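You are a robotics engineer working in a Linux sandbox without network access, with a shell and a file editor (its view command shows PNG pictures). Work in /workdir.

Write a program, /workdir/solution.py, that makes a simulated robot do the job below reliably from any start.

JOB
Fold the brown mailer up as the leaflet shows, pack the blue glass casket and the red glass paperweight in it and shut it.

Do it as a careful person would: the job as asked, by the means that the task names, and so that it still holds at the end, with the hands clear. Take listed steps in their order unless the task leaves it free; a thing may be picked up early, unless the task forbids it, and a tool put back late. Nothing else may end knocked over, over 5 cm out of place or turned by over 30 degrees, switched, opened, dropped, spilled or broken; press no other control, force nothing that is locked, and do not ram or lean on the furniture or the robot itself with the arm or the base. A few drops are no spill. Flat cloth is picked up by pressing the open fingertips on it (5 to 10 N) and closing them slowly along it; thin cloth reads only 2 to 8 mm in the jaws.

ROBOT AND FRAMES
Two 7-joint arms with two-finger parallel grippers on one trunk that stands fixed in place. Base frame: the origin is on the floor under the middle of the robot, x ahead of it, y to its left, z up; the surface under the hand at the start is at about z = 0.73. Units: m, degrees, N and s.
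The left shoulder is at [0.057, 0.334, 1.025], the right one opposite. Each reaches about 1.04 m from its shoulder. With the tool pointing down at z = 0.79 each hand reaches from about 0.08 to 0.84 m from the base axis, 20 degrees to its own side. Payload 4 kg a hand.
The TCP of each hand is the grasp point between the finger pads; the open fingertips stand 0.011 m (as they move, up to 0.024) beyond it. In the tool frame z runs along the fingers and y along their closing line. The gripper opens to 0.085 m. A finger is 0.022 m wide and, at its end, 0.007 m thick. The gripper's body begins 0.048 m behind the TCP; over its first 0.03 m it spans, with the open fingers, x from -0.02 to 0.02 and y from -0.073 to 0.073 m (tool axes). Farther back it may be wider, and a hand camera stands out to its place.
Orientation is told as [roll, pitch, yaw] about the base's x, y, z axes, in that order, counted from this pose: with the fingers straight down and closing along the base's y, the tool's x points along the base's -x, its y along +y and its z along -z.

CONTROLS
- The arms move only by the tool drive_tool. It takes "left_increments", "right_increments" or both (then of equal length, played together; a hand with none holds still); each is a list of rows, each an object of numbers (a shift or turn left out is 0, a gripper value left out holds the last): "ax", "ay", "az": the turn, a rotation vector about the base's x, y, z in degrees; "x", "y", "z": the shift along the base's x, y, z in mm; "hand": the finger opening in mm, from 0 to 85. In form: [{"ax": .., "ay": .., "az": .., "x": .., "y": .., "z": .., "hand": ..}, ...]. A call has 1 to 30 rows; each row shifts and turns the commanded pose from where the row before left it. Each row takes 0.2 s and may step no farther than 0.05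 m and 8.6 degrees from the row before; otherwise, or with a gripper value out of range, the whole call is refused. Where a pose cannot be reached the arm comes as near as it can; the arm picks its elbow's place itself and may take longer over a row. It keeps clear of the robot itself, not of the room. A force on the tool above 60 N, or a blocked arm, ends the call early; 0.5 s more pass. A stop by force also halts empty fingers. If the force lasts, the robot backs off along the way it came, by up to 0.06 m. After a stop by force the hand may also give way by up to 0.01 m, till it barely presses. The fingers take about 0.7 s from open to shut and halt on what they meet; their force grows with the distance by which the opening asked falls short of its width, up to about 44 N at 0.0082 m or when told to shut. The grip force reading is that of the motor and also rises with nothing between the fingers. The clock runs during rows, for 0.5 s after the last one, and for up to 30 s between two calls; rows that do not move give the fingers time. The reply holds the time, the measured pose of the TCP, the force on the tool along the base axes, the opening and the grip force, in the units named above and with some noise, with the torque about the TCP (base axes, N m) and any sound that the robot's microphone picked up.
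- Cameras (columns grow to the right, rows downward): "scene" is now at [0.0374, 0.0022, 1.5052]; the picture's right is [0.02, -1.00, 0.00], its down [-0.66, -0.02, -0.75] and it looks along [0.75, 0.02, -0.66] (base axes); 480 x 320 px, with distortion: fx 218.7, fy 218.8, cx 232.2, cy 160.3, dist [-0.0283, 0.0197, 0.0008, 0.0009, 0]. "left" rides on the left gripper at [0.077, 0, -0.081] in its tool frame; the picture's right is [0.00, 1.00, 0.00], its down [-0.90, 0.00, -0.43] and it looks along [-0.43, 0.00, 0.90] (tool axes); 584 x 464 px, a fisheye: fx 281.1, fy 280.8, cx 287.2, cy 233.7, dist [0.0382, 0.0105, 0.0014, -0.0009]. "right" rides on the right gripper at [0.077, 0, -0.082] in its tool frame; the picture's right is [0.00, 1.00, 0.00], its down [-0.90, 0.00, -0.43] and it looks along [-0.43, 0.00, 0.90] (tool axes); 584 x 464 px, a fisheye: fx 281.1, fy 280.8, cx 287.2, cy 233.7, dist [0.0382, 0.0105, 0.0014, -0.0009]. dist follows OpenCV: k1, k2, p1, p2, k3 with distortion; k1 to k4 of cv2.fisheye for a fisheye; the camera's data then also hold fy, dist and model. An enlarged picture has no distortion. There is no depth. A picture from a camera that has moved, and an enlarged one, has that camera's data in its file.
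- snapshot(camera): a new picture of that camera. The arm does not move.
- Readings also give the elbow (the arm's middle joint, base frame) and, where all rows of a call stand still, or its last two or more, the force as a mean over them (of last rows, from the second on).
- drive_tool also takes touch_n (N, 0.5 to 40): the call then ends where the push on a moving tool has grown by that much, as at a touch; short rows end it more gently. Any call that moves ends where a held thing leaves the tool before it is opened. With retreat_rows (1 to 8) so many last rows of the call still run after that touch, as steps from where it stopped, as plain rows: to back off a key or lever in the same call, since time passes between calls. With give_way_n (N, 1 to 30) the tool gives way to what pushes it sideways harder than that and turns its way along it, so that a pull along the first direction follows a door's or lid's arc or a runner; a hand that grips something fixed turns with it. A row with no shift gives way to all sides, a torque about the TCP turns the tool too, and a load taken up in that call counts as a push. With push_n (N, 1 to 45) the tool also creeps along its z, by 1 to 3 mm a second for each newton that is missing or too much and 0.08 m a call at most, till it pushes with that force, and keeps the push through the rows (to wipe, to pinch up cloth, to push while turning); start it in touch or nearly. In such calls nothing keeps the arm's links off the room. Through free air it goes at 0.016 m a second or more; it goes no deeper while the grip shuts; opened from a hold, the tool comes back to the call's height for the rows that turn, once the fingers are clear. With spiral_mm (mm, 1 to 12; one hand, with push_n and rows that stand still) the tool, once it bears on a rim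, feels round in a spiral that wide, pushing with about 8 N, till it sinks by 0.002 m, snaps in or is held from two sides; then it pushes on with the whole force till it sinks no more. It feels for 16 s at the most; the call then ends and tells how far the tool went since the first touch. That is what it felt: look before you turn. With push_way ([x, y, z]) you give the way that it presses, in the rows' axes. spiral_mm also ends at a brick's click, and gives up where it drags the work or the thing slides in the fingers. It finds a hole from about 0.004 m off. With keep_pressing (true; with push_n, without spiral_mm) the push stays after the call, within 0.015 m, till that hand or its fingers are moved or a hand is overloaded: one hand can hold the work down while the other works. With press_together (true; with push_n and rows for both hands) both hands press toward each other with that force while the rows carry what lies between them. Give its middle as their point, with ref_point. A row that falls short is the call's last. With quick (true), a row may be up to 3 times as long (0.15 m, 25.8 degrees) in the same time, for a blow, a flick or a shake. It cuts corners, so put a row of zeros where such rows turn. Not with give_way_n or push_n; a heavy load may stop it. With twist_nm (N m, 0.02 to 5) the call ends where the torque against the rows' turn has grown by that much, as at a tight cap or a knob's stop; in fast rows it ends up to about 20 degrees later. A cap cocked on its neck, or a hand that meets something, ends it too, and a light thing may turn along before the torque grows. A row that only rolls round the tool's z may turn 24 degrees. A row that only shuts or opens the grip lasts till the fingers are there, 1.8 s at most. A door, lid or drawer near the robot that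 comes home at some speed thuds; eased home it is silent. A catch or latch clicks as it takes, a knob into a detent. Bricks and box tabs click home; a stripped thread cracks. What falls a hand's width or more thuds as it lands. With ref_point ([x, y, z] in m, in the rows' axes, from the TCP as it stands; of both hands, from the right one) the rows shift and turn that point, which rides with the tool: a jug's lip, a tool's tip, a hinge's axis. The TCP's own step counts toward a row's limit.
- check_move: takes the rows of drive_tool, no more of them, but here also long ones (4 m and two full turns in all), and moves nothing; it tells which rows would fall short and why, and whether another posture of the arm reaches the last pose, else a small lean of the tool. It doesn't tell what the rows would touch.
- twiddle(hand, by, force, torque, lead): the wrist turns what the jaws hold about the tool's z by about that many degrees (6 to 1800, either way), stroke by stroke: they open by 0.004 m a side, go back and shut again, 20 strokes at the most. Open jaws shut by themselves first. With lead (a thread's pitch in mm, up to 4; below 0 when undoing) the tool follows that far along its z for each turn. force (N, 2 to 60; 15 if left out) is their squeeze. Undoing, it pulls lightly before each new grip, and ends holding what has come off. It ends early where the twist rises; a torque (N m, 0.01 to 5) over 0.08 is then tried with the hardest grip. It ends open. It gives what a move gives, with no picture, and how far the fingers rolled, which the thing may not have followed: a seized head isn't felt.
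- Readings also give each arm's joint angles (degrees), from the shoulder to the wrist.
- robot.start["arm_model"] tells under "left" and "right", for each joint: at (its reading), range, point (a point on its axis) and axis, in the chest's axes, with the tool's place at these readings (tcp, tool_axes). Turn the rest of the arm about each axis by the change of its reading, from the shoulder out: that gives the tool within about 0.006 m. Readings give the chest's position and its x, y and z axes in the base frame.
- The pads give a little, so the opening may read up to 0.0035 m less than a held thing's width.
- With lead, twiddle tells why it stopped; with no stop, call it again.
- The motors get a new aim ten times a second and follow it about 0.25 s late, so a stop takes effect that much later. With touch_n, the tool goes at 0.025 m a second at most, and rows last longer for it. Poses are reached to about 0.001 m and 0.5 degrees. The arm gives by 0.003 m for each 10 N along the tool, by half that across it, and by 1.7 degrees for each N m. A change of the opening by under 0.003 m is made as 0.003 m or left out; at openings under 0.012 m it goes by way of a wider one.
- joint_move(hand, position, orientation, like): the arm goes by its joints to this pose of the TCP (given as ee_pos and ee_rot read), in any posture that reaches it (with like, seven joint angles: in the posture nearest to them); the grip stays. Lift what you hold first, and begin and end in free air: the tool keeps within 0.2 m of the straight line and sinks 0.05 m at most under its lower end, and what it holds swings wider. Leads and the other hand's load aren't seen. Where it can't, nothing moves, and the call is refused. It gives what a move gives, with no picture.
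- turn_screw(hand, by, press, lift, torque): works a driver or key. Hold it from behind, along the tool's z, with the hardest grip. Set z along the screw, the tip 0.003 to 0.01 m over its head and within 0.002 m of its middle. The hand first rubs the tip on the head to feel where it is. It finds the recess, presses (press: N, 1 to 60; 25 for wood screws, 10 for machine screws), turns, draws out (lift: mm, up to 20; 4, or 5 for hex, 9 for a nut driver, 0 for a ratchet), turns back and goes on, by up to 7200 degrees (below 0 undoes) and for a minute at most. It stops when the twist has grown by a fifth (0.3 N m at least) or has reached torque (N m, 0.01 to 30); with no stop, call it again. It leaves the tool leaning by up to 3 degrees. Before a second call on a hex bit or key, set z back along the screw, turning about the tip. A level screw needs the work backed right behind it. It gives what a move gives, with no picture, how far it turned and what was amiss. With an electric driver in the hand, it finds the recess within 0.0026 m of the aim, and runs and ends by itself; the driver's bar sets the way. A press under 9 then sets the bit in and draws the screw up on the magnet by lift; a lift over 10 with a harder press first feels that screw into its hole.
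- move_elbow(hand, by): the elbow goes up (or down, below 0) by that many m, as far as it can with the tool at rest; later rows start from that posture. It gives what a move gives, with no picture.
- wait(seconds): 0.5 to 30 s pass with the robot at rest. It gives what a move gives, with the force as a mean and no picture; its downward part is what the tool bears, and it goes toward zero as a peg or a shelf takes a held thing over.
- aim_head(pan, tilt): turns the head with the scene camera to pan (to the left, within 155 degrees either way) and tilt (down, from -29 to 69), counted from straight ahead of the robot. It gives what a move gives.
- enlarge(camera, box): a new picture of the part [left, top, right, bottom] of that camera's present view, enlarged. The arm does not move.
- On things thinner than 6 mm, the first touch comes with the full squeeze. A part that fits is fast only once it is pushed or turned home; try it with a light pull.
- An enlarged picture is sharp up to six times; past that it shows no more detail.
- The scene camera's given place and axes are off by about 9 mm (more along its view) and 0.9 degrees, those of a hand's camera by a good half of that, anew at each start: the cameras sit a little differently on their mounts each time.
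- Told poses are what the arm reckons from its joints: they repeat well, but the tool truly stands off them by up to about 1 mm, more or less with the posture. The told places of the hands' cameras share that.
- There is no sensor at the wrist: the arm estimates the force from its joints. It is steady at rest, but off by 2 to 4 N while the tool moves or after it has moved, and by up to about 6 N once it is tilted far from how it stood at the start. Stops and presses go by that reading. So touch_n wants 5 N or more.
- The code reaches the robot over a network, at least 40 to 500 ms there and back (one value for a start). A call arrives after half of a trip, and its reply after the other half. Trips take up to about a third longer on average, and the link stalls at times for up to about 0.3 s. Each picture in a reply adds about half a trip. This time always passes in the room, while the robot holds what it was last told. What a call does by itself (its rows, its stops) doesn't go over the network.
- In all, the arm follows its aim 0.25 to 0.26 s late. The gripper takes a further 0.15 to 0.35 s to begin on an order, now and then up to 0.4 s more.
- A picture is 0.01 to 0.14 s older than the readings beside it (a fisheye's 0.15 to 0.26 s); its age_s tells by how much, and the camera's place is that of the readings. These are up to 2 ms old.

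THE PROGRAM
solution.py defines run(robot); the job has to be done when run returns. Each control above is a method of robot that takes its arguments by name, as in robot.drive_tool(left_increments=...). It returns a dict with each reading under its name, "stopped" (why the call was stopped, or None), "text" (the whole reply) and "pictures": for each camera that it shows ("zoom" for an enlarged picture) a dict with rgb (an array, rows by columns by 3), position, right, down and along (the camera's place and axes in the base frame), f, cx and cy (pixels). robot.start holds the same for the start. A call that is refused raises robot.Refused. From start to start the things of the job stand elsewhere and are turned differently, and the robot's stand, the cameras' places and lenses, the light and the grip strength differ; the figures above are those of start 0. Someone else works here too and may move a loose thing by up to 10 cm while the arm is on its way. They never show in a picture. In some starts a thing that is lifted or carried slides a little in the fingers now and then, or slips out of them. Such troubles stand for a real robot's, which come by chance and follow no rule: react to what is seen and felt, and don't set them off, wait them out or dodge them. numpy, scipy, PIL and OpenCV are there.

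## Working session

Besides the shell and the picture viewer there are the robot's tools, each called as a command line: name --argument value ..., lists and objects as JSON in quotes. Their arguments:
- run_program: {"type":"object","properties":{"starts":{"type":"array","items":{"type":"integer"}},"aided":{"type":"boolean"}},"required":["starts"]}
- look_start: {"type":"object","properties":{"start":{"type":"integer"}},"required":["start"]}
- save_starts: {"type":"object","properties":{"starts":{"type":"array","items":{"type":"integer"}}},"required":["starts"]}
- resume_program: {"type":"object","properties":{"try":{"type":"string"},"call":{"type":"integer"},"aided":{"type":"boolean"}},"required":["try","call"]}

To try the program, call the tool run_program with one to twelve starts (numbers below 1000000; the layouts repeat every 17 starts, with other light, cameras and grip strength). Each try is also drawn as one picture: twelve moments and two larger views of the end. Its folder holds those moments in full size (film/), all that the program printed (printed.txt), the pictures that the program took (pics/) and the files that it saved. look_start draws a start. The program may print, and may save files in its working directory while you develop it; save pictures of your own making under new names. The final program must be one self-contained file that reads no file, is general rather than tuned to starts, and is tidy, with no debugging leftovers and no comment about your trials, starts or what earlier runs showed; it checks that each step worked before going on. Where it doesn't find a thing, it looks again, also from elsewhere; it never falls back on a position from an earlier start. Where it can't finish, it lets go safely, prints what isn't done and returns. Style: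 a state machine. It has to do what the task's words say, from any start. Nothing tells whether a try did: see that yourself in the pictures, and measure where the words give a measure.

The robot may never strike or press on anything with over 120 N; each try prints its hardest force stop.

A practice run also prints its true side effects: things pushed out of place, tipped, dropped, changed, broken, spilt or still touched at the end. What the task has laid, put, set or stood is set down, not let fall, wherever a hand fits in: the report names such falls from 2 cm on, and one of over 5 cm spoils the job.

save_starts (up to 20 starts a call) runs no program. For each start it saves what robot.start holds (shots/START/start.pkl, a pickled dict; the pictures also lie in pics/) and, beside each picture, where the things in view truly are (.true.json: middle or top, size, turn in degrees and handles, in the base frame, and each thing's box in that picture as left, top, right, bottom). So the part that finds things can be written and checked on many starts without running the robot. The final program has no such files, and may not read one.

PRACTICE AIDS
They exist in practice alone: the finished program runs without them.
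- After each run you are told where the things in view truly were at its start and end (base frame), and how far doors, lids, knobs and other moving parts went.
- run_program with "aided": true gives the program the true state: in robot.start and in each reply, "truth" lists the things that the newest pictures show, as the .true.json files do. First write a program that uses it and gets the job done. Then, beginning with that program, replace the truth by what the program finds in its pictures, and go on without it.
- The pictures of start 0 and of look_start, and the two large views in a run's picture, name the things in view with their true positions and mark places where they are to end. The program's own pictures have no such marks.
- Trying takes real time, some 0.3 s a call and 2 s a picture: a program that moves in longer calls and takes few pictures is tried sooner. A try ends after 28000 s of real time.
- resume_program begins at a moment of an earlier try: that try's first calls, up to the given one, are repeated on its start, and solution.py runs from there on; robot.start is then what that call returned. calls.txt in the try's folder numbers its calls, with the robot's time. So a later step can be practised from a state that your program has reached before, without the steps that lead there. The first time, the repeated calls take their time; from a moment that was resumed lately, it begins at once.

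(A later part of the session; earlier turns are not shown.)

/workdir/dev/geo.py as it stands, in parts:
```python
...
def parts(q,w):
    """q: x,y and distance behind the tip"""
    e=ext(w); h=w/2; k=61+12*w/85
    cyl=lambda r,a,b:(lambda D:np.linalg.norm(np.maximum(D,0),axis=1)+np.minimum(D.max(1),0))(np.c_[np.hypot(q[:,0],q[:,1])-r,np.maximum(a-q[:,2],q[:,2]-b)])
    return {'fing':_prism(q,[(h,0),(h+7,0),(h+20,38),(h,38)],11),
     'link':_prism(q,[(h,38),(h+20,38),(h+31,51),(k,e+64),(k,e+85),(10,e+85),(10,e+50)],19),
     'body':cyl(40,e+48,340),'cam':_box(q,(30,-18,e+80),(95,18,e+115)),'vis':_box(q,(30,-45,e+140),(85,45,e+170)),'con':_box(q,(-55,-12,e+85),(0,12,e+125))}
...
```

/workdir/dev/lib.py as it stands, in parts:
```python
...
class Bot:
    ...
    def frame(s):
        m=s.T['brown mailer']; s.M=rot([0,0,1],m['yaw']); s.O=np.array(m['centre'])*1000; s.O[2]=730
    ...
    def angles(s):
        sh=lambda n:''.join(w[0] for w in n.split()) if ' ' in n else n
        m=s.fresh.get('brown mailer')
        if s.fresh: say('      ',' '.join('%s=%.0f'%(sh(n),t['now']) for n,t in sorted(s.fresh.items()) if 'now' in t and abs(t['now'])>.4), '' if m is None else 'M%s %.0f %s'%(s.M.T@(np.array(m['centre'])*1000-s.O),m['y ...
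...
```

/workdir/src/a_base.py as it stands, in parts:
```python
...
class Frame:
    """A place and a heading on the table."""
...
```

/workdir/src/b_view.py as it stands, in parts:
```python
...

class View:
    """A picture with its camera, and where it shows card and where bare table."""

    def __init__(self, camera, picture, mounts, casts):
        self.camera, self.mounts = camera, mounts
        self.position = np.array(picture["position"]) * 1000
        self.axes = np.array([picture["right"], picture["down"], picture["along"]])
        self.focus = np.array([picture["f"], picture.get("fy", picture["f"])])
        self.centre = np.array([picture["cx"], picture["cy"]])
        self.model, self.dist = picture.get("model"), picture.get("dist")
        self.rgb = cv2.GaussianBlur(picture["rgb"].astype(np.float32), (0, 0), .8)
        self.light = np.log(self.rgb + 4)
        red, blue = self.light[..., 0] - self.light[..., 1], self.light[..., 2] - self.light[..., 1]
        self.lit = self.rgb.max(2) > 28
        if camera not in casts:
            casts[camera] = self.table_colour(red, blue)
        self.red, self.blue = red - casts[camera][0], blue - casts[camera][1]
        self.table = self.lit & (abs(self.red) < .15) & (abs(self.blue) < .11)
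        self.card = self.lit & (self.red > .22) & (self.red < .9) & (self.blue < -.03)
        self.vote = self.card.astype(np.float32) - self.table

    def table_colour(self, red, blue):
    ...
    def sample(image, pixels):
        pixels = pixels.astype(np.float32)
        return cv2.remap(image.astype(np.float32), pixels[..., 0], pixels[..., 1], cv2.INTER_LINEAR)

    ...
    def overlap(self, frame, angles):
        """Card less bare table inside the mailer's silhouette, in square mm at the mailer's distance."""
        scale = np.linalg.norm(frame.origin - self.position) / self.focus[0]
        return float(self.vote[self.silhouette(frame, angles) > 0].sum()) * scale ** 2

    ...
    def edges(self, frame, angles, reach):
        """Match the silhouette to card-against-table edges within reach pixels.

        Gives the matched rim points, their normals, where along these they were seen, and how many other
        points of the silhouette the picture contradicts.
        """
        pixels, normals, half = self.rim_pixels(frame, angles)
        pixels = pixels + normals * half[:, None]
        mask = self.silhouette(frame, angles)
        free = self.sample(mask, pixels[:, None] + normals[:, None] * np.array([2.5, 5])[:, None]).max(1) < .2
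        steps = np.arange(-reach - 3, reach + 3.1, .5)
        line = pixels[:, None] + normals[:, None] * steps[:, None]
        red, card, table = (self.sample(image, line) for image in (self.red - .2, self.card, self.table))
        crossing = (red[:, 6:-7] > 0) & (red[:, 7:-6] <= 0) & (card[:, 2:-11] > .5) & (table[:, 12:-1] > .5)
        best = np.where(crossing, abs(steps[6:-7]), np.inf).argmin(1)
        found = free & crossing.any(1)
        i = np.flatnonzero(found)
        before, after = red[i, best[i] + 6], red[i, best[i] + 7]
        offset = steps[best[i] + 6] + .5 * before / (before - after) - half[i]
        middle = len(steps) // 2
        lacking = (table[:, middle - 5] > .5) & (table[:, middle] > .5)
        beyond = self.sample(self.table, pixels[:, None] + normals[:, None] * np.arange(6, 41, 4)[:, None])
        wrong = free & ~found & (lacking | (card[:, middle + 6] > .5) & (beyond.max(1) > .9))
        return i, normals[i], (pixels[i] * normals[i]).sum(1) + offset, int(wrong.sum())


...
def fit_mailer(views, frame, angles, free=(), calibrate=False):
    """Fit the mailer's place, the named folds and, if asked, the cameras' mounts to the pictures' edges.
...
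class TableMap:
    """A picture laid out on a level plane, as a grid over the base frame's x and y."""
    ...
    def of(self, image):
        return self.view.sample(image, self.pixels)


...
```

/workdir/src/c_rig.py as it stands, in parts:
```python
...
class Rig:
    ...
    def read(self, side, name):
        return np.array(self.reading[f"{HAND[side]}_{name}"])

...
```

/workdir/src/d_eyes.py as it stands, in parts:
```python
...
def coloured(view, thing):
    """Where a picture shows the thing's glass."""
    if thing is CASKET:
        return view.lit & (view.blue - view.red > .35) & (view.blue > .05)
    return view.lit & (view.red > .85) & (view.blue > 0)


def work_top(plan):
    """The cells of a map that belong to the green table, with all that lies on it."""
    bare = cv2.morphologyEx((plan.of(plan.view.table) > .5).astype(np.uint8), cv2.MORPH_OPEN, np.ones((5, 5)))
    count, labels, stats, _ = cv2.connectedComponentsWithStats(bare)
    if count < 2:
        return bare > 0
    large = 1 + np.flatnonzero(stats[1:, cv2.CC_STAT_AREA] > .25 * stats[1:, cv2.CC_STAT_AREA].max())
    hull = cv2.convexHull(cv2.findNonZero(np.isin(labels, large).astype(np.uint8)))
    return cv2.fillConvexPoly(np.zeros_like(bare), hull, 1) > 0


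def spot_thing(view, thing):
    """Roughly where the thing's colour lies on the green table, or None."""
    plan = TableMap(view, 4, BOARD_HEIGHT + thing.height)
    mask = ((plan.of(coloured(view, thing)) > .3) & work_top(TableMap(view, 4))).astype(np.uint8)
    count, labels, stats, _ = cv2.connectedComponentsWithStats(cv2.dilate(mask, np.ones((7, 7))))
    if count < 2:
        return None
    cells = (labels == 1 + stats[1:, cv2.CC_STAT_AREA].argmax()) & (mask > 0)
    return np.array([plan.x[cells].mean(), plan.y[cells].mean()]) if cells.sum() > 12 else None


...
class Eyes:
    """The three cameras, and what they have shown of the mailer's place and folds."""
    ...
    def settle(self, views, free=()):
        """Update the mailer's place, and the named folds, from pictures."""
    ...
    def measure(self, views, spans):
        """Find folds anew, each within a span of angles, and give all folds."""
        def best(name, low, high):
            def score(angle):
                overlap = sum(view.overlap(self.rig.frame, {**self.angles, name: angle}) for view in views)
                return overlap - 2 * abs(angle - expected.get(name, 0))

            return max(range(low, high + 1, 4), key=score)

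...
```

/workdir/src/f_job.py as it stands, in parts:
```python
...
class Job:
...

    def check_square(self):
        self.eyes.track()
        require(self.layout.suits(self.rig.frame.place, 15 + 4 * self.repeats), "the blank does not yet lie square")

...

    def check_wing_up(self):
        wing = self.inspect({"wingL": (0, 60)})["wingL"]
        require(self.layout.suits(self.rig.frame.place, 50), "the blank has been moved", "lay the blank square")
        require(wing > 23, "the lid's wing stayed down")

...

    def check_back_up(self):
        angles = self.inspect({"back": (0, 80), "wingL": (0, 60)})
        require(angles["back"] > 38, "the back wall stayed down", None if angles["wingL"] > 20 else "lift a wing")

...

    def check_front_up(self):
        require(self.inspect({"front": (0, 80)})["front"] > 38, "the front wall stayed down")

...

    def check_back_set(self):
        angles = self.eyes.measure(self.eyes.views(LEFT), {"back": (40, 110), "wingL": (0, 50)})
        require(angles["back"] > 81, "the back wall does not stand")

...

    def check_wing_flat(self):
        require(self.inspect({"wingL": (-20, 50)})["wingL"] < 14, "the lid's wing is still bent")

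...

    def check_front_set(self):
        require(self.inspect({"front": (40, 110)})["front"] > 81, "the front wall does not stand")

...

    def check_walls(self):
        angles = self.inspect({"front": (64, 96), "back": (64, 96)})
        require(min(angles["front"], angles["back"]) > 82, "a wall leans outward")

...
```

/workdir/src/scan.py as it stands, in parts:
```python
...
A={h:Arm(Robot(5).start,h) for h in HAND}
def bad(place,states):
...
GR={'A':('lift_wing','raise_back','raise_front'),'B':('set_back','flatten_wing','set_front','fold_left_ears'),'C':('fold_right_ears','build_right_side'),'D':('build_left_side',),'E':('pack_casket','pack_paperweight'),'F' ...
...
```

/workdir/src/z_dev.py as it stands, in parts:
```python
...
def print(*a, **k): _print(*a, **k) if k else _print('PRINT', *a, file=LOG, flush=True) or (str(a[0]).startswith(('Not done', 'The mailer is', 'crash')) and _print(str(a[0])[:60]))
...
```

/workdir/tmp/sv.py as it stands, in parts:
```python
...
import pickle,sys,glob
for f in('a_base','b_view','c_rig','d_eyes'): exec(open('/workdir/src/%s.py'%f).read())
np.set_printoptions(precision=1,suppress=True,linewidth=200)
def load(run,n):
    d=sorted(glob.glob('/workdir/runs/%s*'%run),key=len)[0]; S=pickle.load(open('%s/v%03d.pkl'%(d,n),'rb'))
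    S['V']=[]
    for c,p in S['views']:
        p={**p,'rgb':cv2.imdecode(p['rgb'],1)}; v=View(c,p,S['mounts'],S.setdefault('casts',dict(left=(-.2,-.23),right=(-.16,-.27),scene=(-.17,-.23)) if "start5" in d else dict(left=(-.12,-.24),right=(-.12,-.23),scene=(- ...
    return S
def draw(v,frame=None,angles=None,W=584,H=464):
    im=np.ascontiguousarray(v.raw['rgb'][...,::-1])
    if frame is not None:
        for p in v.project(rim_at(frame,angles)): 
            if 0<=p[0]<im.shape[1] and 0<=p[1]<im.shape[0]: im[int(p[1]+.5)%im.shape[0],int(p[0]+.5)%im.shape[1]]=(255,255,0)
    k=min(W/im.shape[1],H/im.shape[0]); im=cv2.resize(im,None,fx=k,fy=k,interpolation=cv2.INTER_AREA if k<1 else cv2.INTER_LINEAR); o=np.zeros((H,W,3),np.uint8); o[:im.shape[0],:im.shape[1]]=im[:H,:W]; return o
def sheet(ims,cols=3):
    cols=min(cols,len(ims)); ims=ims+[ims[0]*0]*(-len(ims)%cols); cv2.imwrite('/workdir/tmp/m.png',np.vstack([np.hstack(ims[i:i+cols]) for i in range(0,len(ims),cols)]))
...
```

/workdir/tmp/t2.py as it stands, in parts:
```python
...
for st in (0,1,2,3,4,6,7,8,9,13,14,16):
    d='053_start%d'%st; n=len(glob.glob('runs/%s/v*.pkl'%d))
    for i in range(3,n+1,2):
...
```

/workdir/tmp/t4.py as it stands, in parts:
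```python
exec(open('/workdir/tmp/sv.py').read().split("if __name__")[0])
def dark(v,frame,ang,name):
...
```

```bash
cd /workdir && python3 - <<'E'
s=open('src/scan.py').read()
s=s[:s.index("GR={")]+'''GR={'A':('lift_wing','raise_back','raise_front'),'B':('set_back','flatten_wing','set_front'),'C':('fold_ears','square_walls'),'D':('lift_side','crease_top','roll_in'),'E':('draw_near','pack'),'F':('fold_tuck','fold_wing','shut_lid')}
if __name__=='__main__':
  import collections
  for g in sys.argv[1]:
    C=collections.Counter(); ys=(200,240,270,300) if g<'E' else (90,130,170,210); print(g,'rows x; groups yaw -96,-88,-80; y',ys)
    for x in(450,480,510,540)if g<'E' else (475,500,530,555):
        o='%d '%x
        for yaw in(-96,-88,-80):
            for y in ys:
                b=bad((x,y,yaw),GR[g]); o+=' %-5s'%((''.join(sorted(set(b.values())))+str(len(b))) if b else '.')
                if yaw in(-88,): C.update(k+v for k,v in b.items())
            o+='|'
        print(o)
    print(dict(C))
'''
open('src/scan.py','w').write(s)
E
nproc; for g in A B C D E F; do (OMP_NUM_THREADS=1 python3 src/scan.py $g > tmp/scan$g.txt 2>&1 &) ; done; sleep 100; cat tmp/scan?.txt
```

```text
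2
A rows x; groups yaw -96,-88,-80; y (200, 240, 270, 300)
450  .     N1    N1    FN2  | .     N1    N2    N2   | .     N1    N2    N2   |
480  .     .     F2    F4   | .     .     .     .    | .     .     .     F3   |
510  F2    F4    F4    F4   | .     .     F1    F4   | .     .     F3    F3   |
540  F4    F4    F4    F7   | .     F2    F7    F7   | .     F3    F3    F5   |
{'pry:1122lN': 3, 'pry:1123lN': 2, 'approach:1093lF': 5, 'approach:1093rF': 3, 'hold:1072rF': 3, 'raise_back:1257lF': 4, 'unhold:1081rF': 2, 'raise_back:1258lF': 2, 'raise_back:1260lF': 2}
B rows x; groups yaw -96,-88,-80; y (200, 240, 270, 300)
450  .     .     F4    F5   | .     .     .     .    | R2    .     .     .    |
480  .     F4    F5    F5   | .     .     .     F3   | R2    .     .     .    |
510  F3    F5    F5    F6   | .     .     F3    F4   | .     .     .     .    |
540  F4    F6    F7    F7   | F1    F3    F4    F5   | .     .     .     F3   |
{'approach:1093lF': 6, 'set_back:1295lF': 7, 'set_back:1299lF': 6, 'flatten_wing:1312lF': 3, 'flatten_wing:1315lF': 1}
C rows x; groups yaw -96,-88,-80; y (200, 240, 270, 300)
450  N3    .     F1    F2   | .     .     .     .    | .     .     .     .    |
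480  .     F2    F2    F2   | .     .     .     F1   | .     .     .     F1   |
510  F2    F2    F3    F3   | .     .     F1    F2   | .     F3    F4    F6   |
540  F2    F3    F3    F3   | .     F2    F2    F4   | F5    F6    F6    F7   |
{'approach:1093lF': 6, 'fold_ears:1351lF': 4, 'fold_ears:1352lF': 1, 'fold_ears:1351rF': 1}
D rows x; groups yaw -96,-88,-80; y (200, 240, 270, 300)
450  .     .     .     .    | .     .     .     .    | N3    N1    .     .    |
480  .     .     .     .    | .     .     .     .    | .     .     .     .    |
510  .     .     .     .    | .     .     .     .    | .     .     .     .    |
540  .     .     .     F1   | .     .     .     F1   | .     .     .     F1   |
{'crease_top:1415rF': 1}
E rows x; groups yaw -96,-88,-80; y (90, 130, 170, 210)
475  .     .     .     .    | .     .     .     .    | .     .     .     .    |
500  .     .     .     F2   | .     .     .     .    | .     .     .     .    |
530  .     .     .     F3   | .     .     .     F2   | .     .     .     .    |
555  .     .     F2    F5   | .     .     .     F5   | .     .     .     F3   |
{'pack:1561rF': 2, 'set_down:1533rF': 2, 'pack:1562rF': 1, 'set_down:1528rF': 1, 'set_down:1532rF': 1}
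F rows x; groups yaw -96,-88,-80; y (90, 130, 170, 210)
475  N1    N1    F1    F2   | .     .     .     .    | .     .     .     .    |
500  FNR3  F1    F2    F3   | .     .     R1    F1   | .     .     .     .    |
530  F1    F2    F3    F3   | .     .     F1    F1   | F2    F2    F3    FR4  |
555  F3    F3    F3    F3   | .     F1    F1    F3   | F3    F3    F3    F4   |
{'release_wall:1133lR': 1, 'approach:1093lF': 6, 'fold_wing:1599lF': 1, 'fold_wing:1600lF': 1}
```

```bash
cd /workdir && awk '/STATE lift the right side/{p=1} /STATE roll the right side in call 406/{p=0} p' runs/053_start0/log.txt | grep -v "withdraw\|unhold\|hold:107[12]" | cut -c1-190 | head -75
```

```text
STATE lift the right side call 331 try 1
  hold:1075 680 l[0 -4 7] F[-1 -6 25] w0 e5 q6/-54/37/-52 
  hold:1076 682 l[0 -4 7] F[-4 1 25] w0 e0 q6/-55/36/-51 
  pry:1118 684 r[250 -1 131] F[1 -1 -1] w0 e1 q32/165/-71/64 
  pry:1118 686 ELBOW r[250 0 131] F[1 0 -1] w0 e1 q25/169/-70/60 
SEE 35 pry:1118 at [482.5 234.7 -88.5] moved [ 0.1 -0.4  0.2] err [ 0.5 -0.3  0.5] n=325 q=0.99 
  pry:1119 689 r[250 0 1] F[-1 -1 0] w0 e0 q36/153/-57/71 
  pry:1120 692 r[227 0 42] F[9 -2 2] w0 e7 q38/155/-65/67 iR=22 tR=14
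  pry:1122 694 r[248 0 0] F[-2 -1 -1] w0 e1 q30/147/-47/80 iR=5 tR=-0
  pry:1123 697 r[219 1 39] F[4 1 1] w0 e3 q32/149/-55/75 iR=34 tR=13
  lift_side:1398 702 r[40 4 94] F[-1 1 1] w0 e1 q25/137/-42/75 beR=90 feR=90 iR=54 oR=90 tR=15
  lift_side:1399 706 
  lift_side:1401 709 r[197 2 130] F[-2 -2 0] w0 e0 q29/145/-51/81 ba=85 beR=84 feR=84 iR=29 oR=49 tR=1
SEE 36 check_side_up:1405 at [482.6 234.2 -88.5] moved [ 0.  -0.5 -0. ] err [ 0.6 -0.8  0.5] n=426 q=0.90 oR=50/49 tR=5/1
STATE crease the right side call 354 try 1
  hold:1076 714 l[-1 -5 7] F[-4 -1 26] w0 e0 q6/-55/37/-51 
  crease_top:1411 716 r[163 -2 75] F[-3 -2 -2] w0 e1 q-9/83/-49/172 
SEE 37 crease_top:1411 at [482.3 234.  -88.6] moved [-0.3 -0.2 -0.1] err [ 0.3 -1.   0.4] n=425 q=0.88 
  crease_top:1412 722 r[89 0 76] F[-1 -1 0] w0 e1 q-11/80/-38/164 beR=90 fr=86 feR=90 oR=90
  crease_top:1415 728 r[81 1 71] F[3 -7 25] w0 e19 q42/152/-69/54 beR=106 feR=112 iR=16 tR=83
  crease_top:1417 732 
  crease_top:1419 734 r[120 -1 146] F[-1 -1 -1] w0 e1 q43/154/-70/58 beR=84 feR=84 iR=27 oR=52 tR=48
SEE 38 check_crease:1424 at [482.3 234.2 -88.6] moved [0.  0.1 0. ] err [ 0.3 -0.8 -0.6] n=303 q=0.84 oR=53/52 tR=58/48
STATE roll the right side in call 368 try 1
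  hold:1076 739 l[-1 -4 7] F[-4 1 26] w0 e0 q6/-55/36/-51 
  roll_in:1431 746 r[174 1 118] F[-3 0 -2] w64 e13 q52/90/-37/-69 
  roll_in:1431 749 r[184 2 113] F[0 -1 0] w64 e1 q46/75/-36/-128 
  roll_in:1431 750 ELBOW r[183 2 112] F[1 -1 0] w64 e2 q24/73/-23/-121 
SEE 39 roll_in:1431 at [482.6 234.  -88.5] moved [ 0.2 -0.2  0.1] err [ 0.6 -1.  -0.5] n=364 q=0.74 tR=58/48
  roll_in:1434 757 r[66 2 62] F[1 -1 1] w64 e1 q20/67/-15/-128 ba=83 beR=89 feR=89 iR=34 oR=85 tR=60
  roll_in:1438 760 r[71 2 40] F[-3 -1 0] w40 e0 q-24/66/28/-108 iR=50 oR=88 tR=84
  roll_in:1438 762 r[77 2 34] F[-2 1 1] w26 e0 q-27/60/41/-99 iR=68 tR=89
  roll_in:1438 764 r[85 0 41] F[-4 -1 -6] w10 e4 q-28/56/50/-94 iR=108 oR=90 tR=70
  roll_in:1441 766 r[86 1 42] F[-1 -4 -9] w9 e4 q-28/56/50/-93 iR=110
  roll_in:1446 769 r[86 1 42] F[8 -11 20] w10 e17 q-27/56/50/-93 
  roll_in:1446 770 r[86 1 42] F[12 -15 30] w10 e23 q-27/57/50/-94 
  roll_in:1448 772 r[85 2 34] F[1 1 0] w14 e1 q-28/58/50/-95 
  roll_in:1449 775 r[85 -25 99] F[1 1 -1] w26 e1 q-30/53/55/-92 
  seat_tabs:1460 777 r[84 3 102] F[1 -1 -1] w0 e1 q-29/51/64/-86 
  seat_tabs:1462 779 r[84 4 85] F[-1 0 0] w0 e1 q-30/53/62/-88 
  seat_tabs:1464 781 r[82 5 77] F[1 -1 3] w0 e20 q-29/53/62/-89 iR=65 tR=65 STOP stopped in row 10 (right hand): the force on the tool changed by as much as was asked; the
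  seat_tabs:1465 783 r[83 4 100] F[0 -1 -2] w0 e2 q-29/51/64/-86 beR=84 feR=84 iR=63 oR=52 tR=50
  seat_tabs:1462 784 r[83 4 84] F[-1 -1 0] w0 e0 q-28/52/62/-88 
  seat_tabs:1464 788 r[74 4 75] F[-2 -4 26] w0 e23 q-28/53/60/-89 beR=101 feR=99 iR=73 oR=59 tR=44
  seat_tabs:1465 789 r[83 4 102] F[0 0 -1] w0 e0 q-30/51/64/-86 beR=84 feR=83 iR=65 oR=52
  roll_in:1452 791 r[172 14 193] F[-1 0 -2] w0 e1 q-34/47/65/-79 
  roll_in:1453 796 JM r[632 -120 245] F[0 0 -1] w0 e480 q3/0/64/12 
  check_side_home:1472 803 l[-240 -50 214] F[0 -1 0] w0 e1 q24/-17/68/-50 
  check_side_home:1472 807 l[-20 -71 215] F[0 -1 0] w0 e1 q-3/4/48/-19 
  check_side_home:1472 812 l[-300 -69 215] F[1 -2 0] w0 e1 q15/-11/51/42 
SEE 40 check_side_home:1472 at [482.3 231.8 -88.2] moved [-0.2 -2.2  0.3] err [ 1.3 -1.2 -0.2] n=540 q=0.68 iR=88/65 oR=52/52 tR=92/45
FAIL roll the right side in check_side_home Setback('the side wall sprang open')
PRINT roll the right side in: the side wall sprang open
```

```bash
cd /workdir && for s in 7 2 9 14; do echo == $s; grep "crease_top:141[59]\|roll_in:14[34]\|seat_tabs:1464\|check_crease\|^STATE roll" runs/053_start$s/log.txt | grep -v "roll_in:1431\|roll_in:1449" | head -$([ $s = 7 ] && echo 14 || echo 26) | sed 's/ q-\?[0-9]*\/[-0-9\/]*//; s/STOP stopped.*//; s/^SEE.*q=/SEE /' | cut -c1-130; done
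```

```text
== 7
  crease_top:1415 731 r[82 2 71] F[2 -6 23] w0 e19 beR=101 feR=110 iR=16 tR=86
  crease_top:1419 738 r[120 0 147] F[-2 0 0] w0 e1 beR=85 feR=86 iR=24 oR=52 tR=50
SEE 0.86 oR=52/52 tR=52/50
STATE roll the right side in call 355 try 1
  roll_in:1434 762 r[66 2 63] F[0 3 4] w64 e1 beR=89 fr=86 feR=89 iR=30 oR=86 tR=62
  roll_in:1438 765 r[70 3 41] F[1 1 3] w42 e1 iR=42 oR=90 tR=89
  roll_in:1438 767 r[78 2 36] F[1 -1 3] w25 e2 iR=64 tR=93
  roll_in:1438 770 r[85 2 42] F[0 -2 -6] w12 e3 iR=105 tR=70
  roll_in:1441 772 r[86 3 42] F[1 -2 -6] w9 e3 iR=111
  roll_in:1446 774 r[86 3 42] F[10 -8 23] w9 e17 
  roll_in:1446 776 r[86 3 42] F[14 -11 34] w9 e24 
  roll_in:1448 778 r[83 4 39] F[2 -1 4] w15 e6 iR=99 tR=72
  seat_tabs:1464 787 r[77 5 75] F[-1 -3 22] w0 e18 beR=96 feR=91 iR=71 oR=57 tR=46
  seat_tabs:1464 793 r[78 5 74] F[3 -7 30] w0 e22 beR=93 feR=90 iR=76 oR=55 tR=42
== 2
  crease_top:1415 686 r[82 2 71] F[0 -6 24] w0 e19 beR=103 fr=85 feR=110 iR=17 oR=92 tR=83
  crease_top:1419 693 r[120 0 147] F[-1 -1 -1] w0 e1 beR=84 feR=84 iR=25 oR=52 tR=48
SEE 0.83 oR=53/52 tR=52/48
STATE roll the right side in call 353 try 1
  roll_in:1434 715 r[66 2 62] F[1 0 3] w64 e1 ba=83 beR=89 feR=89 iR=31 oR=85 tR=62
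  roll_in:1438 718 r[70 2 40] F[-1 -1 2] w40 e0 iR=51 oR=90 tR=82
  roll_in:1438 720 r[77 2 34] F[-2 0 2] w25 e0 iR=70 tR=88
  roll_in:1438 722 r[84 2 44] F[-2 0 -2] w13 e1 iR=100 tR=73
  roll_in:1441 725 r[86 3 44] F[-2 2 -3] w9 e1 iR=111 tR=69
  roll_in:1446 727 r[85 3 43] F[7 -7 26] w10 e18 iR=103 tR=78
  roll_in:1446 729 r[85 4 39] F[7 -8 30] w10 e21 ba=85 iR=100 tR=80 heard: click, click
  roll_in:1448 730 r[86 2 33] F[-2 -1 -1] w14 e1 ba=87 fr=88
  seat_tabs:1464 739 r[82 4 73] F[2 -6 22] w0 e16 iR=86 tR=94
  crease_top:1415 824 l[-86 3 70] F[-1 -8 29] w0 e13 tL=98
  crease_top:1419 830 l[-121 1 146] F[0 0 0] w0 e1 beL=85 feL=85 oL=51 tL=57
SEE 0.85 oL=50/51 tL=62/57
STATE roll the left side in call 420 try 1
  roll_in:1434 844 l[-65 2 62] F[-1 3 2] w64 e0 beL=89 feL=89 iL=30 oL=87 tL=62
  roll_in:1438 847 l[-71 2 42] F[0 1 2] w42 e1 iL=41 tL=90 
  roll_in:1438 849 l[-71 3 40] F[-1 1 2] w41 e1 oL=89
  roll_in:1438 852 l[-78 2 33] F[0 0 0] w26 e1 iL=59 tL=98
  roll_in:1438 855 l[-85 2 43] F[-1 0 -6] w12 e2 iL=106 tL=70
  roll_in:1441 857 l[-86 2 43] F[-2 0 -4] w9 e2 iL=111 oL=90
  roll_in:1446 859 l[-86 2 42] F[-6 -9 34] w10 e16 iL=100 tL=80 heard: click, click
  roll_in:1448 861 l[-85 2 33] F[1 1 0] w14 e0 ba=89
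  seat_tabs:1464 869 l[-83 5 74] F[1 2 3] w0 e16 iL=86 tL=93 
== 9
  crease_top:1415 683 r[81 2 71] F[2 -5 22] w0 e19 beR=105 feR=114 iR=17 tR=81
  crease_top:1419 690 r[120 0 147] F[1 0 0] w0 e1 beR=84 feR=85 iR=27 oR=52 tR=47
SEE 0.81 oR=54/52 tR=70/47
STATE roll the right side in call 365 try 1
  roll_in:1434 712 r[65 2 63] F[2 2 2] w65 e0 beR=88 feR=89 iR=35 oR=84 tR=59
  roll_in:1438 714 r[70 3 41] F[1 1 2] w40 e1 iR=52 oR=90 tR=81
  roll_in:1438 716 r[77 2 34] F[-1 -1 -1] w26 e0 iR=71 tR=87
  roll_in:1438 718 r[85 3 45] F[2 -1 0] w13 e1 iR=109 tR=69 
  roll_in:1438 719 r[85 2 45] F[2 -1 -1] w10 e0 
  roll_in:1441 721 r[85 2 45] F[3 -1 1] w9 e0 iR=113 tR=66
  roll_in:1446 724 r[85 2 45] F[12 -8 29] w9 e20 beR=90
  roll_in:1446 725 r[85 3 43] F[14 -9 37] w10 e25 iR=100 tR=80 heard: click, click
  roll_in:1448 727 r[85 2 33] F[0 0 0] w14 e0 ba=88 fr=88
  seat_tabs:1464 735 r[82 4 74] F[4 -6 23] w0 e16 iR=89 tR=92
  crease_top:1415 818 l[-86 1 70] F[2 -10 28] w0 e13 oL=89 tL=98
  crease_top:1419 825 l[-120 1 145] F[1 -1 0] w0 e1 beL=85 feL=85 tL=57
SEE 0.81 iL=24/31 oL=52/89 tL=65/57
STATE roll the left side in call 433 try 1
  roll_in:1434 838 l[-66 1 62] F[-1 0 1] w65 e1 beL=89 feL=89 iL=32 oL=84 tL=62
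  roll_in:1438 840 l[-70 2 39] F[0 -2 1] w41 e1 iL=48 oL=88 tL=87
  roll_in:1438 842 l[-77 2 34] F[2 0 2] w28 e0 iL=57 oL=90 tL=99 
  roll_in:1438 843 l[-77 2 34] F[3 2 0] w25 e0 iL=58
  roll_in:1438 847 l[-85 2 45] F[1 0 0] w20 e1 iL=99 tL=81 
  roll_in:1438 847 l[-85 2 45] F[-1 1 -1] w10 e1 
  roll_in:1438 848 l[-85 2 45] F[0 1 -1] w10 e1 
  roll_in:1441 850 l[-86 2 45] F[0 1 0] w10 e1 ba=89
== 14
  crease_top:1415 668 r[82 2 71] F[0 -4 25] w0 e19 beR=107 feR=120 iR=16 oR=92 tR=81
  crease_top:1419 675 r[120 0 147] F[-2 2 0] w0 e1 beR=83 fr=84 feR=85 iR=25 oR=52 tR=46
SEE 0.85 oR=53/52 tR=35/46
STATE roll the right side in call 360 try 1
  roll_in:1434 695 r[65 2 62] F[0 -1 3] w64 e1 ba=82 beR=89 feR=89 iR=31 oR=86 tR=62
  roll_in:1438 698 r[71 3 43] F[2 0 6] w39 e3 iR=55 oR=90 tR=78
  roll_in:1438 699 r[74 3 39] F[-1 0 2] w32 e5 iR=64 tR=82 
  roll_in:1438 701 r[77 2 35] F[0 2 4] w25 e1 iR=72 tR=86
  roll_in:1438 703 r[84 2 43] F[-4 2 -4] w14 e2 iR=98 tR=74
  roll_in:1441 705 r[85 2 44] F[-3 -1 -2] w9 e2 iR=110 tR=70
  roll_in:1446 707 r[85 2 43] F[7 -8 26] w10 e18 iR=106 tR=74
  roll_in:1446 709 r[85 4 39] F[9 -8 30] w10 e20 ba=86 fr=86 iR=100 tR=81 heard: click, click
  roll_in:1448 711 r[85 2 33] F[-1 -1 0] w14 e0 ba=88 fr=88
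  seat_tabs:1464 718 r[81 5 74] F[0 0 2] w0 e17 iR=86 tR=93 
  crease_top:1415 799 l[-85 2 69] F[2 -8 32] w0 e13 oL=88 tL=98
  crease_top:1419 805 l[-120 0 146] F[1 0 0] w0 e1 beL=85 feL=85 tL=57
SEE 0.85 oL=51/88 tL=64/57
STATE roll the left side in call 430 try 1
  roll_in:1434 819 l[-66 2 62] F[1 1 -3] w64 e1 beL=89 feL=89 iL=31 oL=86 tL=62
  roll_in:1438 821 l[-71 2 41] F[3 1 2] w40 e1 iL=42 oL=90 tL=91
  roll_in:1438 823 l[-77 2 34] F[4 -1 -1] w25 e0 iL=59 tL=98
  roll_in:1438 826 l[-85 2 44] F[1 -1 -4] w14 e1 iL=93 tL=77
  roll_in:1441 828 l[-87 2 45] F[-1 -1 -2] w10 e2 iL=110 tL=70
  roll_in:1446 830 l[-87 4 35] F[-4 -6 22] w10 e10 iL=98 tL=82 heard: click, click
  roll_in:1448 832 l[-85 2 34] F[1 0 1] w14 e0 
  seat_tabs:1464 840 l[-81 5 73] F[2 -2 5] w0 e15 ba=89 iL=86 tL=95 
```

```bash
cd /workdir
cp -r src tmp/src_053 && python3 - <<'E'
p='src/b_view.py'; s=open(p).read()
s=s.replace('''    """A picture with its camera, and where it shows card and where bare table."""''','''    """A picture with its camera, and where it shows card, bare table and the floor beyond the table's edge."""''')
s=s.replace('''        self.card = self.lit & (self.red > .22) & (self.red < .9) & (self.blue < -.03)
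        self.vote = self.card.astype(np.float32) - self.table
''','''        self.top = largest_hull(self.table)
        shade = self.light[..., 1] - np.median(self.light[..., 1][self.top]) if self.top.any() else -np.inf
        brown = self.lit & (self.red > .22) & (self.red < .9) & (self.blue < -.03)
        self.card = brown & (self.top | (shade > -.1))  # below the table, wood in the shade is as brown as card
        self.ground = self.table | ~self.top & (self.blue > .03) & (shade > -1)
        self.vote = self.card.astype(np.float32) - self.ground
''')
s=s.replace('''class View:
''','''def largest_hull(mask):
    """The convex hull of a mask's large parts."""
    mask = cv2.morphologyEx(mask.astype(np.uint8), cv2.MORPH_OPEN, np.ones((5, 5)))
    count, labels, stats, _ = cv2.connectedComponentsWithStats(mask)
    if count > 1:
        areas = stats[1:, cv2.CC_STAT_AREA]
        large = np.isin(labels, 1 + np.flatnonzero(areas > .1 * areas.max()))
        mask = cv2.fillConvexPoly(np.zeros_like(mask), cv2.convexHull(cv2.findNonZero(large.astype(np.uint8))), 1)
    return mask > 0


class View:
''')
s=s.replace('np.median(self.light[..., 1][self.top]) if self.top.any()','np.median(self.light[..., 1][self.table]) if self.top.any()')
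s=s.replace('''        red, card, table = (self.sample(image, line) for image in (self.red - .2, self.card, self.table))
        crossing = (red[:, 6:-7] > 0) & (red[:, 7:-6] <= 0) & (card[:, 2:-11] > .5) & (table[:, 12:-1] > .5)
''','''        brown = np.minimum(self.red - .2, 1.5 * (.01 - self.blue))
        brown, card, ground, table = (self.sample(image, line) for image in (brown, self.card, self.ground, self.table))
        crossing = (brown[:, 6:-7] > 0) & (brown[:, 7:-6] <= 0) & (card[:, 2:-11] > .5) & (ground[:, 12:-1] > .5)
''')
s=s.replace("before, after = red[i, best[i] + 6], red[i, best[i] + 7]","before, after = brown[i, best[i] + 6], brown[i, best[i] + 7]")
s=s.replace("Card less bare table inside","Card less bare ground inside").replace("card-against-table edges","card-against-ground edges")
open(p,'w').write(s)
p='src/d_eyes.py'; s=open(p).read()
a=s.index('def work_top'); b=s.index('def spot_thing')
s=s[:a]+s[b:]
s=s.replace("mask = ((plan.of(coloured(view, thing)) > .3) & work_top(TableMap(view, 4))).astype(np.uint8)","mask = np.uint8(plan.of(coloured(view, thing) & view.top) > .3)")
open(p,'w').write(s)
E
cat > tmp/ev.py <<'E'
# offline replay of measure()/settle() on saved views: ev.py [srcdir] runs...
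import sys,pickle,glob,collections
SRC=sys.argv[1]
exec(open('/workdir/tmp/sv.py').read().split("if __name__")[0].replace('/workdir/src/',SRC+'/'))
SP={'check_wing_up':{"wingL":(0,60)},'check_back_up':{"back":(0,80),"wingL":(0,60)},'check_front_up':{"front":(0,80)},'check_back_set':{"back":(40,110),"wingL":(0,50)},'check_wing_flat':{"wingL":(-20,50)},'check_front_set':{"front":(40,110)},'check_walls':{"front":(64,96),"back":(64,96)}}
class R: pass
E=collections.defaultdict(list); P=[]
for d in sys.argv[2:]:
    n=len(glob.glob('runs/%s/v*.pkl'%d))
    for i in range(1,n+1):
        S=load(d,i); tag=S['tag'].split(':')[0]
        if tag=='thing' or tag=='check_square': continue
        e=Eyes.__new__(Eyes); e.rig=R(); e.rig.frame=Frame(*S['place']); e.angles=dict(S['angles']); e.overview=lambda:S['V'][-1]
        sp=SP.get(tag) or {k:(-19,110) for k in S['free']}
        try:
            if tag in SP:
                for k in sp: e.angles[k]=(sp[k][0]+sp[k][1])//2
                e.measure(S['V'],sp)
                for k in sp: E[tag+' '+k].append(e.angles[k]-S['tang'][k])
            else: e.settle(S['V'],S['free'])
            f=fit_mailer(S['V'],e.rig.frame,e.angles); P.append(np.r_[e.rig.frame.place-S['tplace'],f.points,f.share])
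        except Setback as x: print(d,i,tag,x)
for k,v in E.items(): print(k,np.array(v).round().astype(int))
P=np.array(P); print('err p50/p90/max',*np.percentile(abs(P[:,:3]),[50,90,100],axis=0),'n',np.percentile(P[:,3],[0,10,50]),'q%',np.percentile(P[:,4]*100,[0,10,50]))
E
R="053_start1 053_start4 053_start6 053_start9 053_start13 053_start14"; (OMP_NUM_THREADS=1 python3 tmp/ev.py tmp/src_053 $R > tmp/e0.txt 2>&1 &); time OMP_NUM_THREADS=1 python3 tmp/ev.py src $R; sleep 5; cat tmp/e0.txt
```

```text
check_wing_up wingL [1 2 1 2 2 1]
check_back_up back [0 0 1 1 0 0]
check_back_up wingL [ -3   1   0 -16  -5  -1]
check_front_up front [ -1  -1  -1  -1   2  -2  -1  -2   0   0   0   6 -50 -52 -60   0]
check_back_set back [1 0 1]
check_back_set wingL [3 0 2]
check_wing_flat wingL [-1  0  0]
check_front_set front [-1  0  0]
check_walls front [-1  0  0]
check_walls back [2 1 1]
err p50/p90/max [0.7 0.6 0.2] [1.9 1.7 0.7] [3.8 2.9 1.5] n [139.  204.9 323.5] q% [60.5 80.5 94.5]
check_wing_up wingL [1 2 1 1 2 1]
check_back_up back [0 0 1 1 0 0]
check_back_up wingL [ -3   1   0 -16  -2  -1]
check_front_up front [-46 -49 -51 -51   2  -2 -38 -46 -47 -47   1   0 -45 -50 -51   0]
check_back_set back [1 0 1]
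check_back_set wingL [4 1 2]
check_wing_flat wingL [-1  0  0]
check_front_set front [-1  0  0]
check_walls front [-1  0  0]
check_walls back [2 1 1]
err p50/p90/max [0.7 0.6 0.3] [1.9 1.7 0.7] [3.9 2.9 1.9] n [123.  198.9 312. ] q% [52.1 80.3 94.3]
real	0m37.679s
user	0m37.241s
sys	0m0.204s
```

```bash
cd /workdir && cat > tmp/t1.py <<'E'
exec(open('tmp/sv.py').read().split("if __name__")[0])
ims=[]
for d,n in (('053_start13',12),('053_start9',9)):
    while not load(d,n)['tag'].startswith('check_front' if '13' in d else 'check_back_up'): n+=1
    S=load(d,n); print(n,S['tang']['front'],S['tang']['wingL'])
    for v in S['V']:
        print([int(v.overlap(Frame(*S['place']),{**S['tang'],('front' if '13' in d else 'wingL'):a})) for a in range(0,90,8)])
        if '13' in d:
            ims.append(draw(v,Frame(*S['place']),S['tang'])); v.raw['rgb']=np.uint8(np.dstack([v.card*255,v.ground*255,v.top*120])); ims.append(draw(v))
sheet(ims,2)
E
python3 tmp/t1.py
```

```text
12 0.1 32.8
[90987, 90785, 90583, 90491, 90547, 90700, 90552, 89504, 87836, 85691, 83489, 80951]
[112836, 111909, 110150, 107846, 105299, 102467, 99385, 96164, 94950, 94947, 94945, 94910]
11 0.1 32.5
[95056, 95328, 95482, 95582, 95645, 95648, 95508, 95241, 94865, 94368, 93785, 93133]
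[118330, 118451, 118477, 118486, 118497, 118474, 118318, 118015, 117684, 117179, 116616, 115962]
```

View /workdir/tmp/m.png

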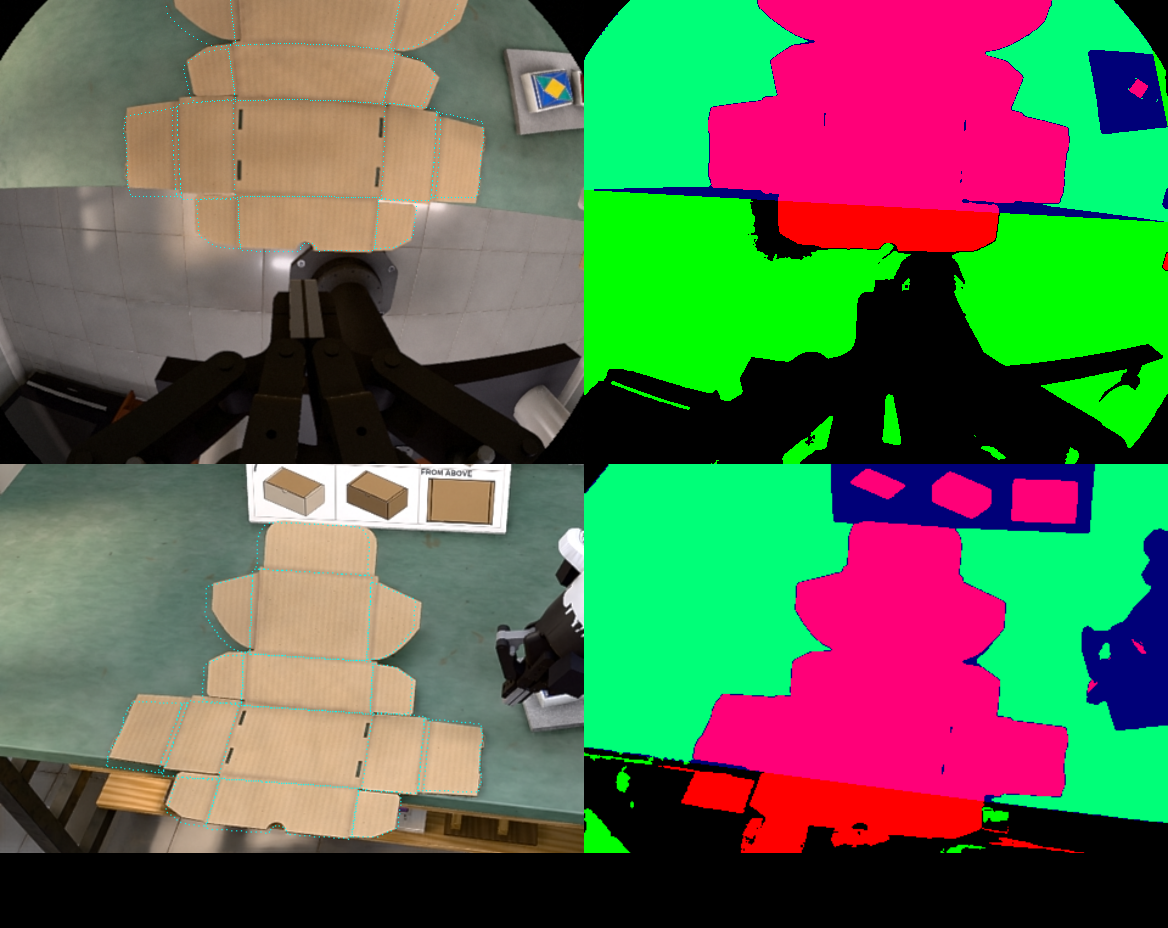

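```bash
cd /workdir && for s in 0 1 2 3 4 6 7 8 9 13 14 16; do echo -n "$s: "; awk '/STATE raise the front wall/{p++} p==1' runs/053_start$s/log.txt | grep "hold:1076\|pry:1119\|pry:1120\|pry:1122\|check_front_up.* at" | head -5 | sed 's/ q-\?[0-9]*\/[-0-9\/]*//; s/^ *[a-z]*:[0-9]* [0-9]*//; s/ w0//; s/^SEE.*moved/mv/; s/err.*q=[0-9.]*//' | tr '\n' ';'; echo; done
```

```text
0:  r[16 18 4] F[-1 4 25] e1 ; l[-42 -146 1] F[1 -1 1] e0 ; l[-43 -120 40] F[-2 -11 2] e7 ba=44 fr=33 li=0; l[-42 -144 -1] F[0 -1 0] e1 fr=11;mv [ 2.3 -1.  -1.7]  fr=46/46 wL=22/34;
1:  r[16 18 3] F[-1 5 26] e1 feL=-1; l[-42 -145 0] F[-2 -1 1] e1 ; l[-44 -121 39] F[-3 -12 2] e8 fr=34; l[-42 -142 -1] F[-1 1 1] e1 fr=11;mv [ 1.2 -1.5 -1.6]  fr=0/46;
2:  r[17 17 4] F[-3 4 25] e1 ; l[-42 -146 0] F[2 1 1] e1 ; l[-41 -113 40] F[0 0 1] e1 ba=43 fr=6; l[-41 -145 -1] F[1 -2 0] e1 ;mv [ 3.2 -1.3 -2.2]  fr=45/45;
3:  r[16 17 4] F[-2 3 26] e2 ; l[-42 -145 1] F[0 1 -1] e1 ; l[-43 -120 40] F[0 -9 2] e7 fr=34; l[-41 -144 0] F[3 0 1] e1 fr=11;mv [ 3.1 -1.5 -1.4]  fr=46/46;
4:  r[16 17 4] F[-2 4 26] e1 ; l[-42 -145 2] F[-1 1 3] e1 ; l[-42 -113 40] F[0 0 0] e1 ba=44; l[-42 -144 0] F[1 -1 -2] e0 ;mv [ 1.7 -1.  -1.1]  fr=4/2;
6:  r[16 17 4] F[-3 5 26] e1 ; l[-42 -146 0] F[1 1 -1] e1 ; l[-44 -121 40] F[-2 -12 4] e8 ba=43 fr=34; l[-41 -144 -1] F[1 1 1] e1 fr=11;mv [ 1.1 -1.5 -1.4]  fr=8/46;
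7:  r[16 18 4] F[0 4 26] e1 ; l[-42 -146 2] F[-1 -1 1] e1 ; l[-42 -112 41] F[-1 -1 -1] e0 ba=44 fr=6; l[-42 -145 0] F[1 0 1] e1 ;mv [ 2.1 -1.6 -1.6]  fr=44/45 wL=24/32;
8:  r[17 17 4] F[-3 6 24] e1 ; l[-42 -146 1] F[0 1 3] e1 ; l[-42 -113 40] F[2 -1 1] e1 fr=5; l[-41 -144 0] F[1 0 2] e1 ;mv [ 2.2 -1.6 -1.8]  fr=0/45;
9:  r[16 17 4] F[-3 6 25] e1 ; l[-42 -145 0] F[0 -1 0] e1 ; l[-43 -120 40] F[-1 -12 2] e8 fr=35; l[-42 -144 -1] F[0 -1 -1] e1 fr=12;mv [ 3.1 -0.6 -1.7]  fr=46/45 wL=16/32;
13:  r[17 17 4] F[-2 6 26] e2 ; l[-42 -146 0] F[1 -2 2] e1 ; l[-43 -113 41] F[0 -2 1] e1 ; l[-42 -144 0] F[0 -1 1] e1 ;mv [ 3.2 -1.1 -2.4]  fr=0/0;
14:  r[17 17 4] F[-3 6 26] e1 ; l[-41 -145 1] F[0 -1 5] e1 ; l[-42 -112 40] F[1 -1 0] e0 ba=43 fr=4; l[-41 -144 0] F[1 0 0] e1 ;mv [ 3.3 -1.3 -1.9]  fr=44/44;
16:  r[16 18 4] F[-3 4 25] e1 ; l[-42 -145 1] F[2 -1 0] e1 ; l[-41 -113 40] F[1 0 0] e1 ba=42; l[-41 -144 0] F[1 0 1] e1 ;mv [ 3.3 -1.3 -2.2]  fr=-0/-0;
```

```bash
cd /workdir && for s in 4 13 16; do echo -n "$s: "; awk '/STATE raise the front wall/{p++} p==2' runs/053_start$s/log.txt | grep "hold:1076\|pry:1119\|pry:112[023]\|check_front_up.* at" | head -6 | sed 's/ q-\?[0-9]*\/[-0-9\/]*//; s/^ *[a-z]*:[0-9]* [0-9]*//; s/ w0//; s/^SEE.*moved/mv/; s/err.*q=[0-9.]*//' | tr '\n' ';'; echo; done; echo; for s in 0 1 2 3 4 6 7 8 9 13 14 16; do echo -n "$s: "; awk '/^STATE/{p=($0~/lift a wing|lift the/)} p' runs/053_start$s/log.txt | grep "pry:1120" | head -3| sed 's/ q-\?[0-9]*\/[-0-9\/]*//; s/^ *[a-z]*:[0-9]* [0-9]*//; s/ w0//' | tr '\n' ';'; echo; done; grep "SEE.*pry:1118" runs/053_start{4,13,16,0,1}/log.txt | awk '/raise/||1' | sed 's/.*start//; s/log.txt:SEE//; s/pry:1118 at.*err//' | grep -v "^4/ [23]" | head -14 | cut -c1-60
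```

```text
4:  r[16 17 4] F[-2 4 25] e1 ; l[-42 -146 1] F[1 0 6] e1 ; l[-44 -117 39] F[0 -13 2] e7 fr=36; l[-43 -144 0] F[0 -1 0] e1 fr=12; l[-42 -116 36] F[1 -7 -1] e4 fr=38;mv [ 3.1 -1.1 -1.5]  fr=42/44;
13:  r[17 17 4] F[1 4 26] e2 ; l[-42 -146 1] F[1 -1 1] e0 ; l[-44 -118 40] F[-1 -13 3] e8 ba=42 fr=34; l[-42 -144 -1] F[1 -1 0] e1 fr=11; l[-42 -115 37] F[1 -7 2] e3 fr=40;mv [ 3.5 -0.7 -2.5]  fr=0/45;
16:  r[16 17 4] F[-2 4 26] e1 ; l[-41 -145 1] F[2 0 1] e1 ; l[-41 -110 40] F[1 0 0] e1 ; l[-41 -143 -1] F[0 -2 -1] e1 ; l[-40 -112 37] F[1 0 3] e2 ;mv [ 4.2 -1.5 -2.9]  fr=0/0;

0:  l[-137 191 36] F[-12 -2 5] e8 wL=36; r[227 0 42] F[9 -2 2] e7 iR=22 tR=14;
1:  l[-136 190 38] F[-8 0 3] e9 wL=38;
2:  l[-136 190 36] F[-11 -2 5] e8 wL=36; r[228 0 42] F[9 -2 5] e7 iR=21 tR=14; l[-226 -1 42] F[-10 -1 6] e6 iL=23 tL=14;
3:  l[-136 190 36] F[-8 0 4] e8 wL=35; r[220 0 42] F[2 -1 -1] e1 ; r[218 0 40] F[1 0 -1] e1 ;
4:  l[-135 190 37] F[-7 -1 2] e7 wL=37; r[220 0 41] F[-2 2 -1] e0 ; r[218 0 40] F[1 -1 -1] e1 ;
6:  l[-135 190 37] F[-9 1 4] e7 wL=37;
7:  l[-135 190 36] F[-9 -2 3] e7 wL=36; r[228 0 42] F[13 -4 6] e8 iR=22 tR=14;
8:  l[-137 191 35] F[-10 1 6] e9 wL=35;
9:  l[-136 190 37] F[-10 -1 5] e8 wL=37; r[228 1 41] F[11 -2 3] e8 iR=21 tR=14; l[-226 0 43] F[-8 -2 4] e6 iL=22 tL=15;
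13:  l[-136 190 36] F[-9 -1 5] e8 wL=36;
14:  l[-135 190 36] F[-7 -1 2] e7 wL=36; r[228 0 41] F[10 -1 5] e8 iR=20 tR=14; l[-225 0 43] F[-10 0 5] e5 iL=24 tL=14;
16:  l[-134 191 37] F[-6 -1 3] e7 wL=38;
4/ 5  [-0.7  1.5 -0.3] n=410 q=0.92 
4/ 11  [-3.9  0.5  0.7] n=231 q=0.97 
4/ 14  [-3.6  0.3  0.7] n=242 q=0.98 
4/ 42  [-2.   0.1  0.2] n=266 q=0.96 iR=23/0 tR=-20/-0
4/ 45  [-2.2 -0.4  0.2] n=269 q=0.96 iR=23/0 tR=-21/-0
13/ 5  [ 0.7 -0.8  0.4] n=264 q=0.87 
13/ 11  [ 0.4 -2.2 -0. ] n=128 q=0.99 
13/ 14  [ 0.7 -1.9 -0.5] n=132 q=0.99 
13/ 17  [-0.  -2.2  0.1] n=158 q=0.96 fr=0/45
13/ 20  [-0.1 -2.3  0. ] n=158 q=0.96 fr=0/50
16/ 11  [ 0.4  1.3 -0.3] n=293 q=0.98 
16/ 17  [ 0.4  0.5 -0.4] n=119 q=0.98 
16/ 20  [ 1.4  0.  -0.9] n=120 q=0.98 
16/ 23  [-0.2 -0.3  0.3] n=148 q=0.97 
```

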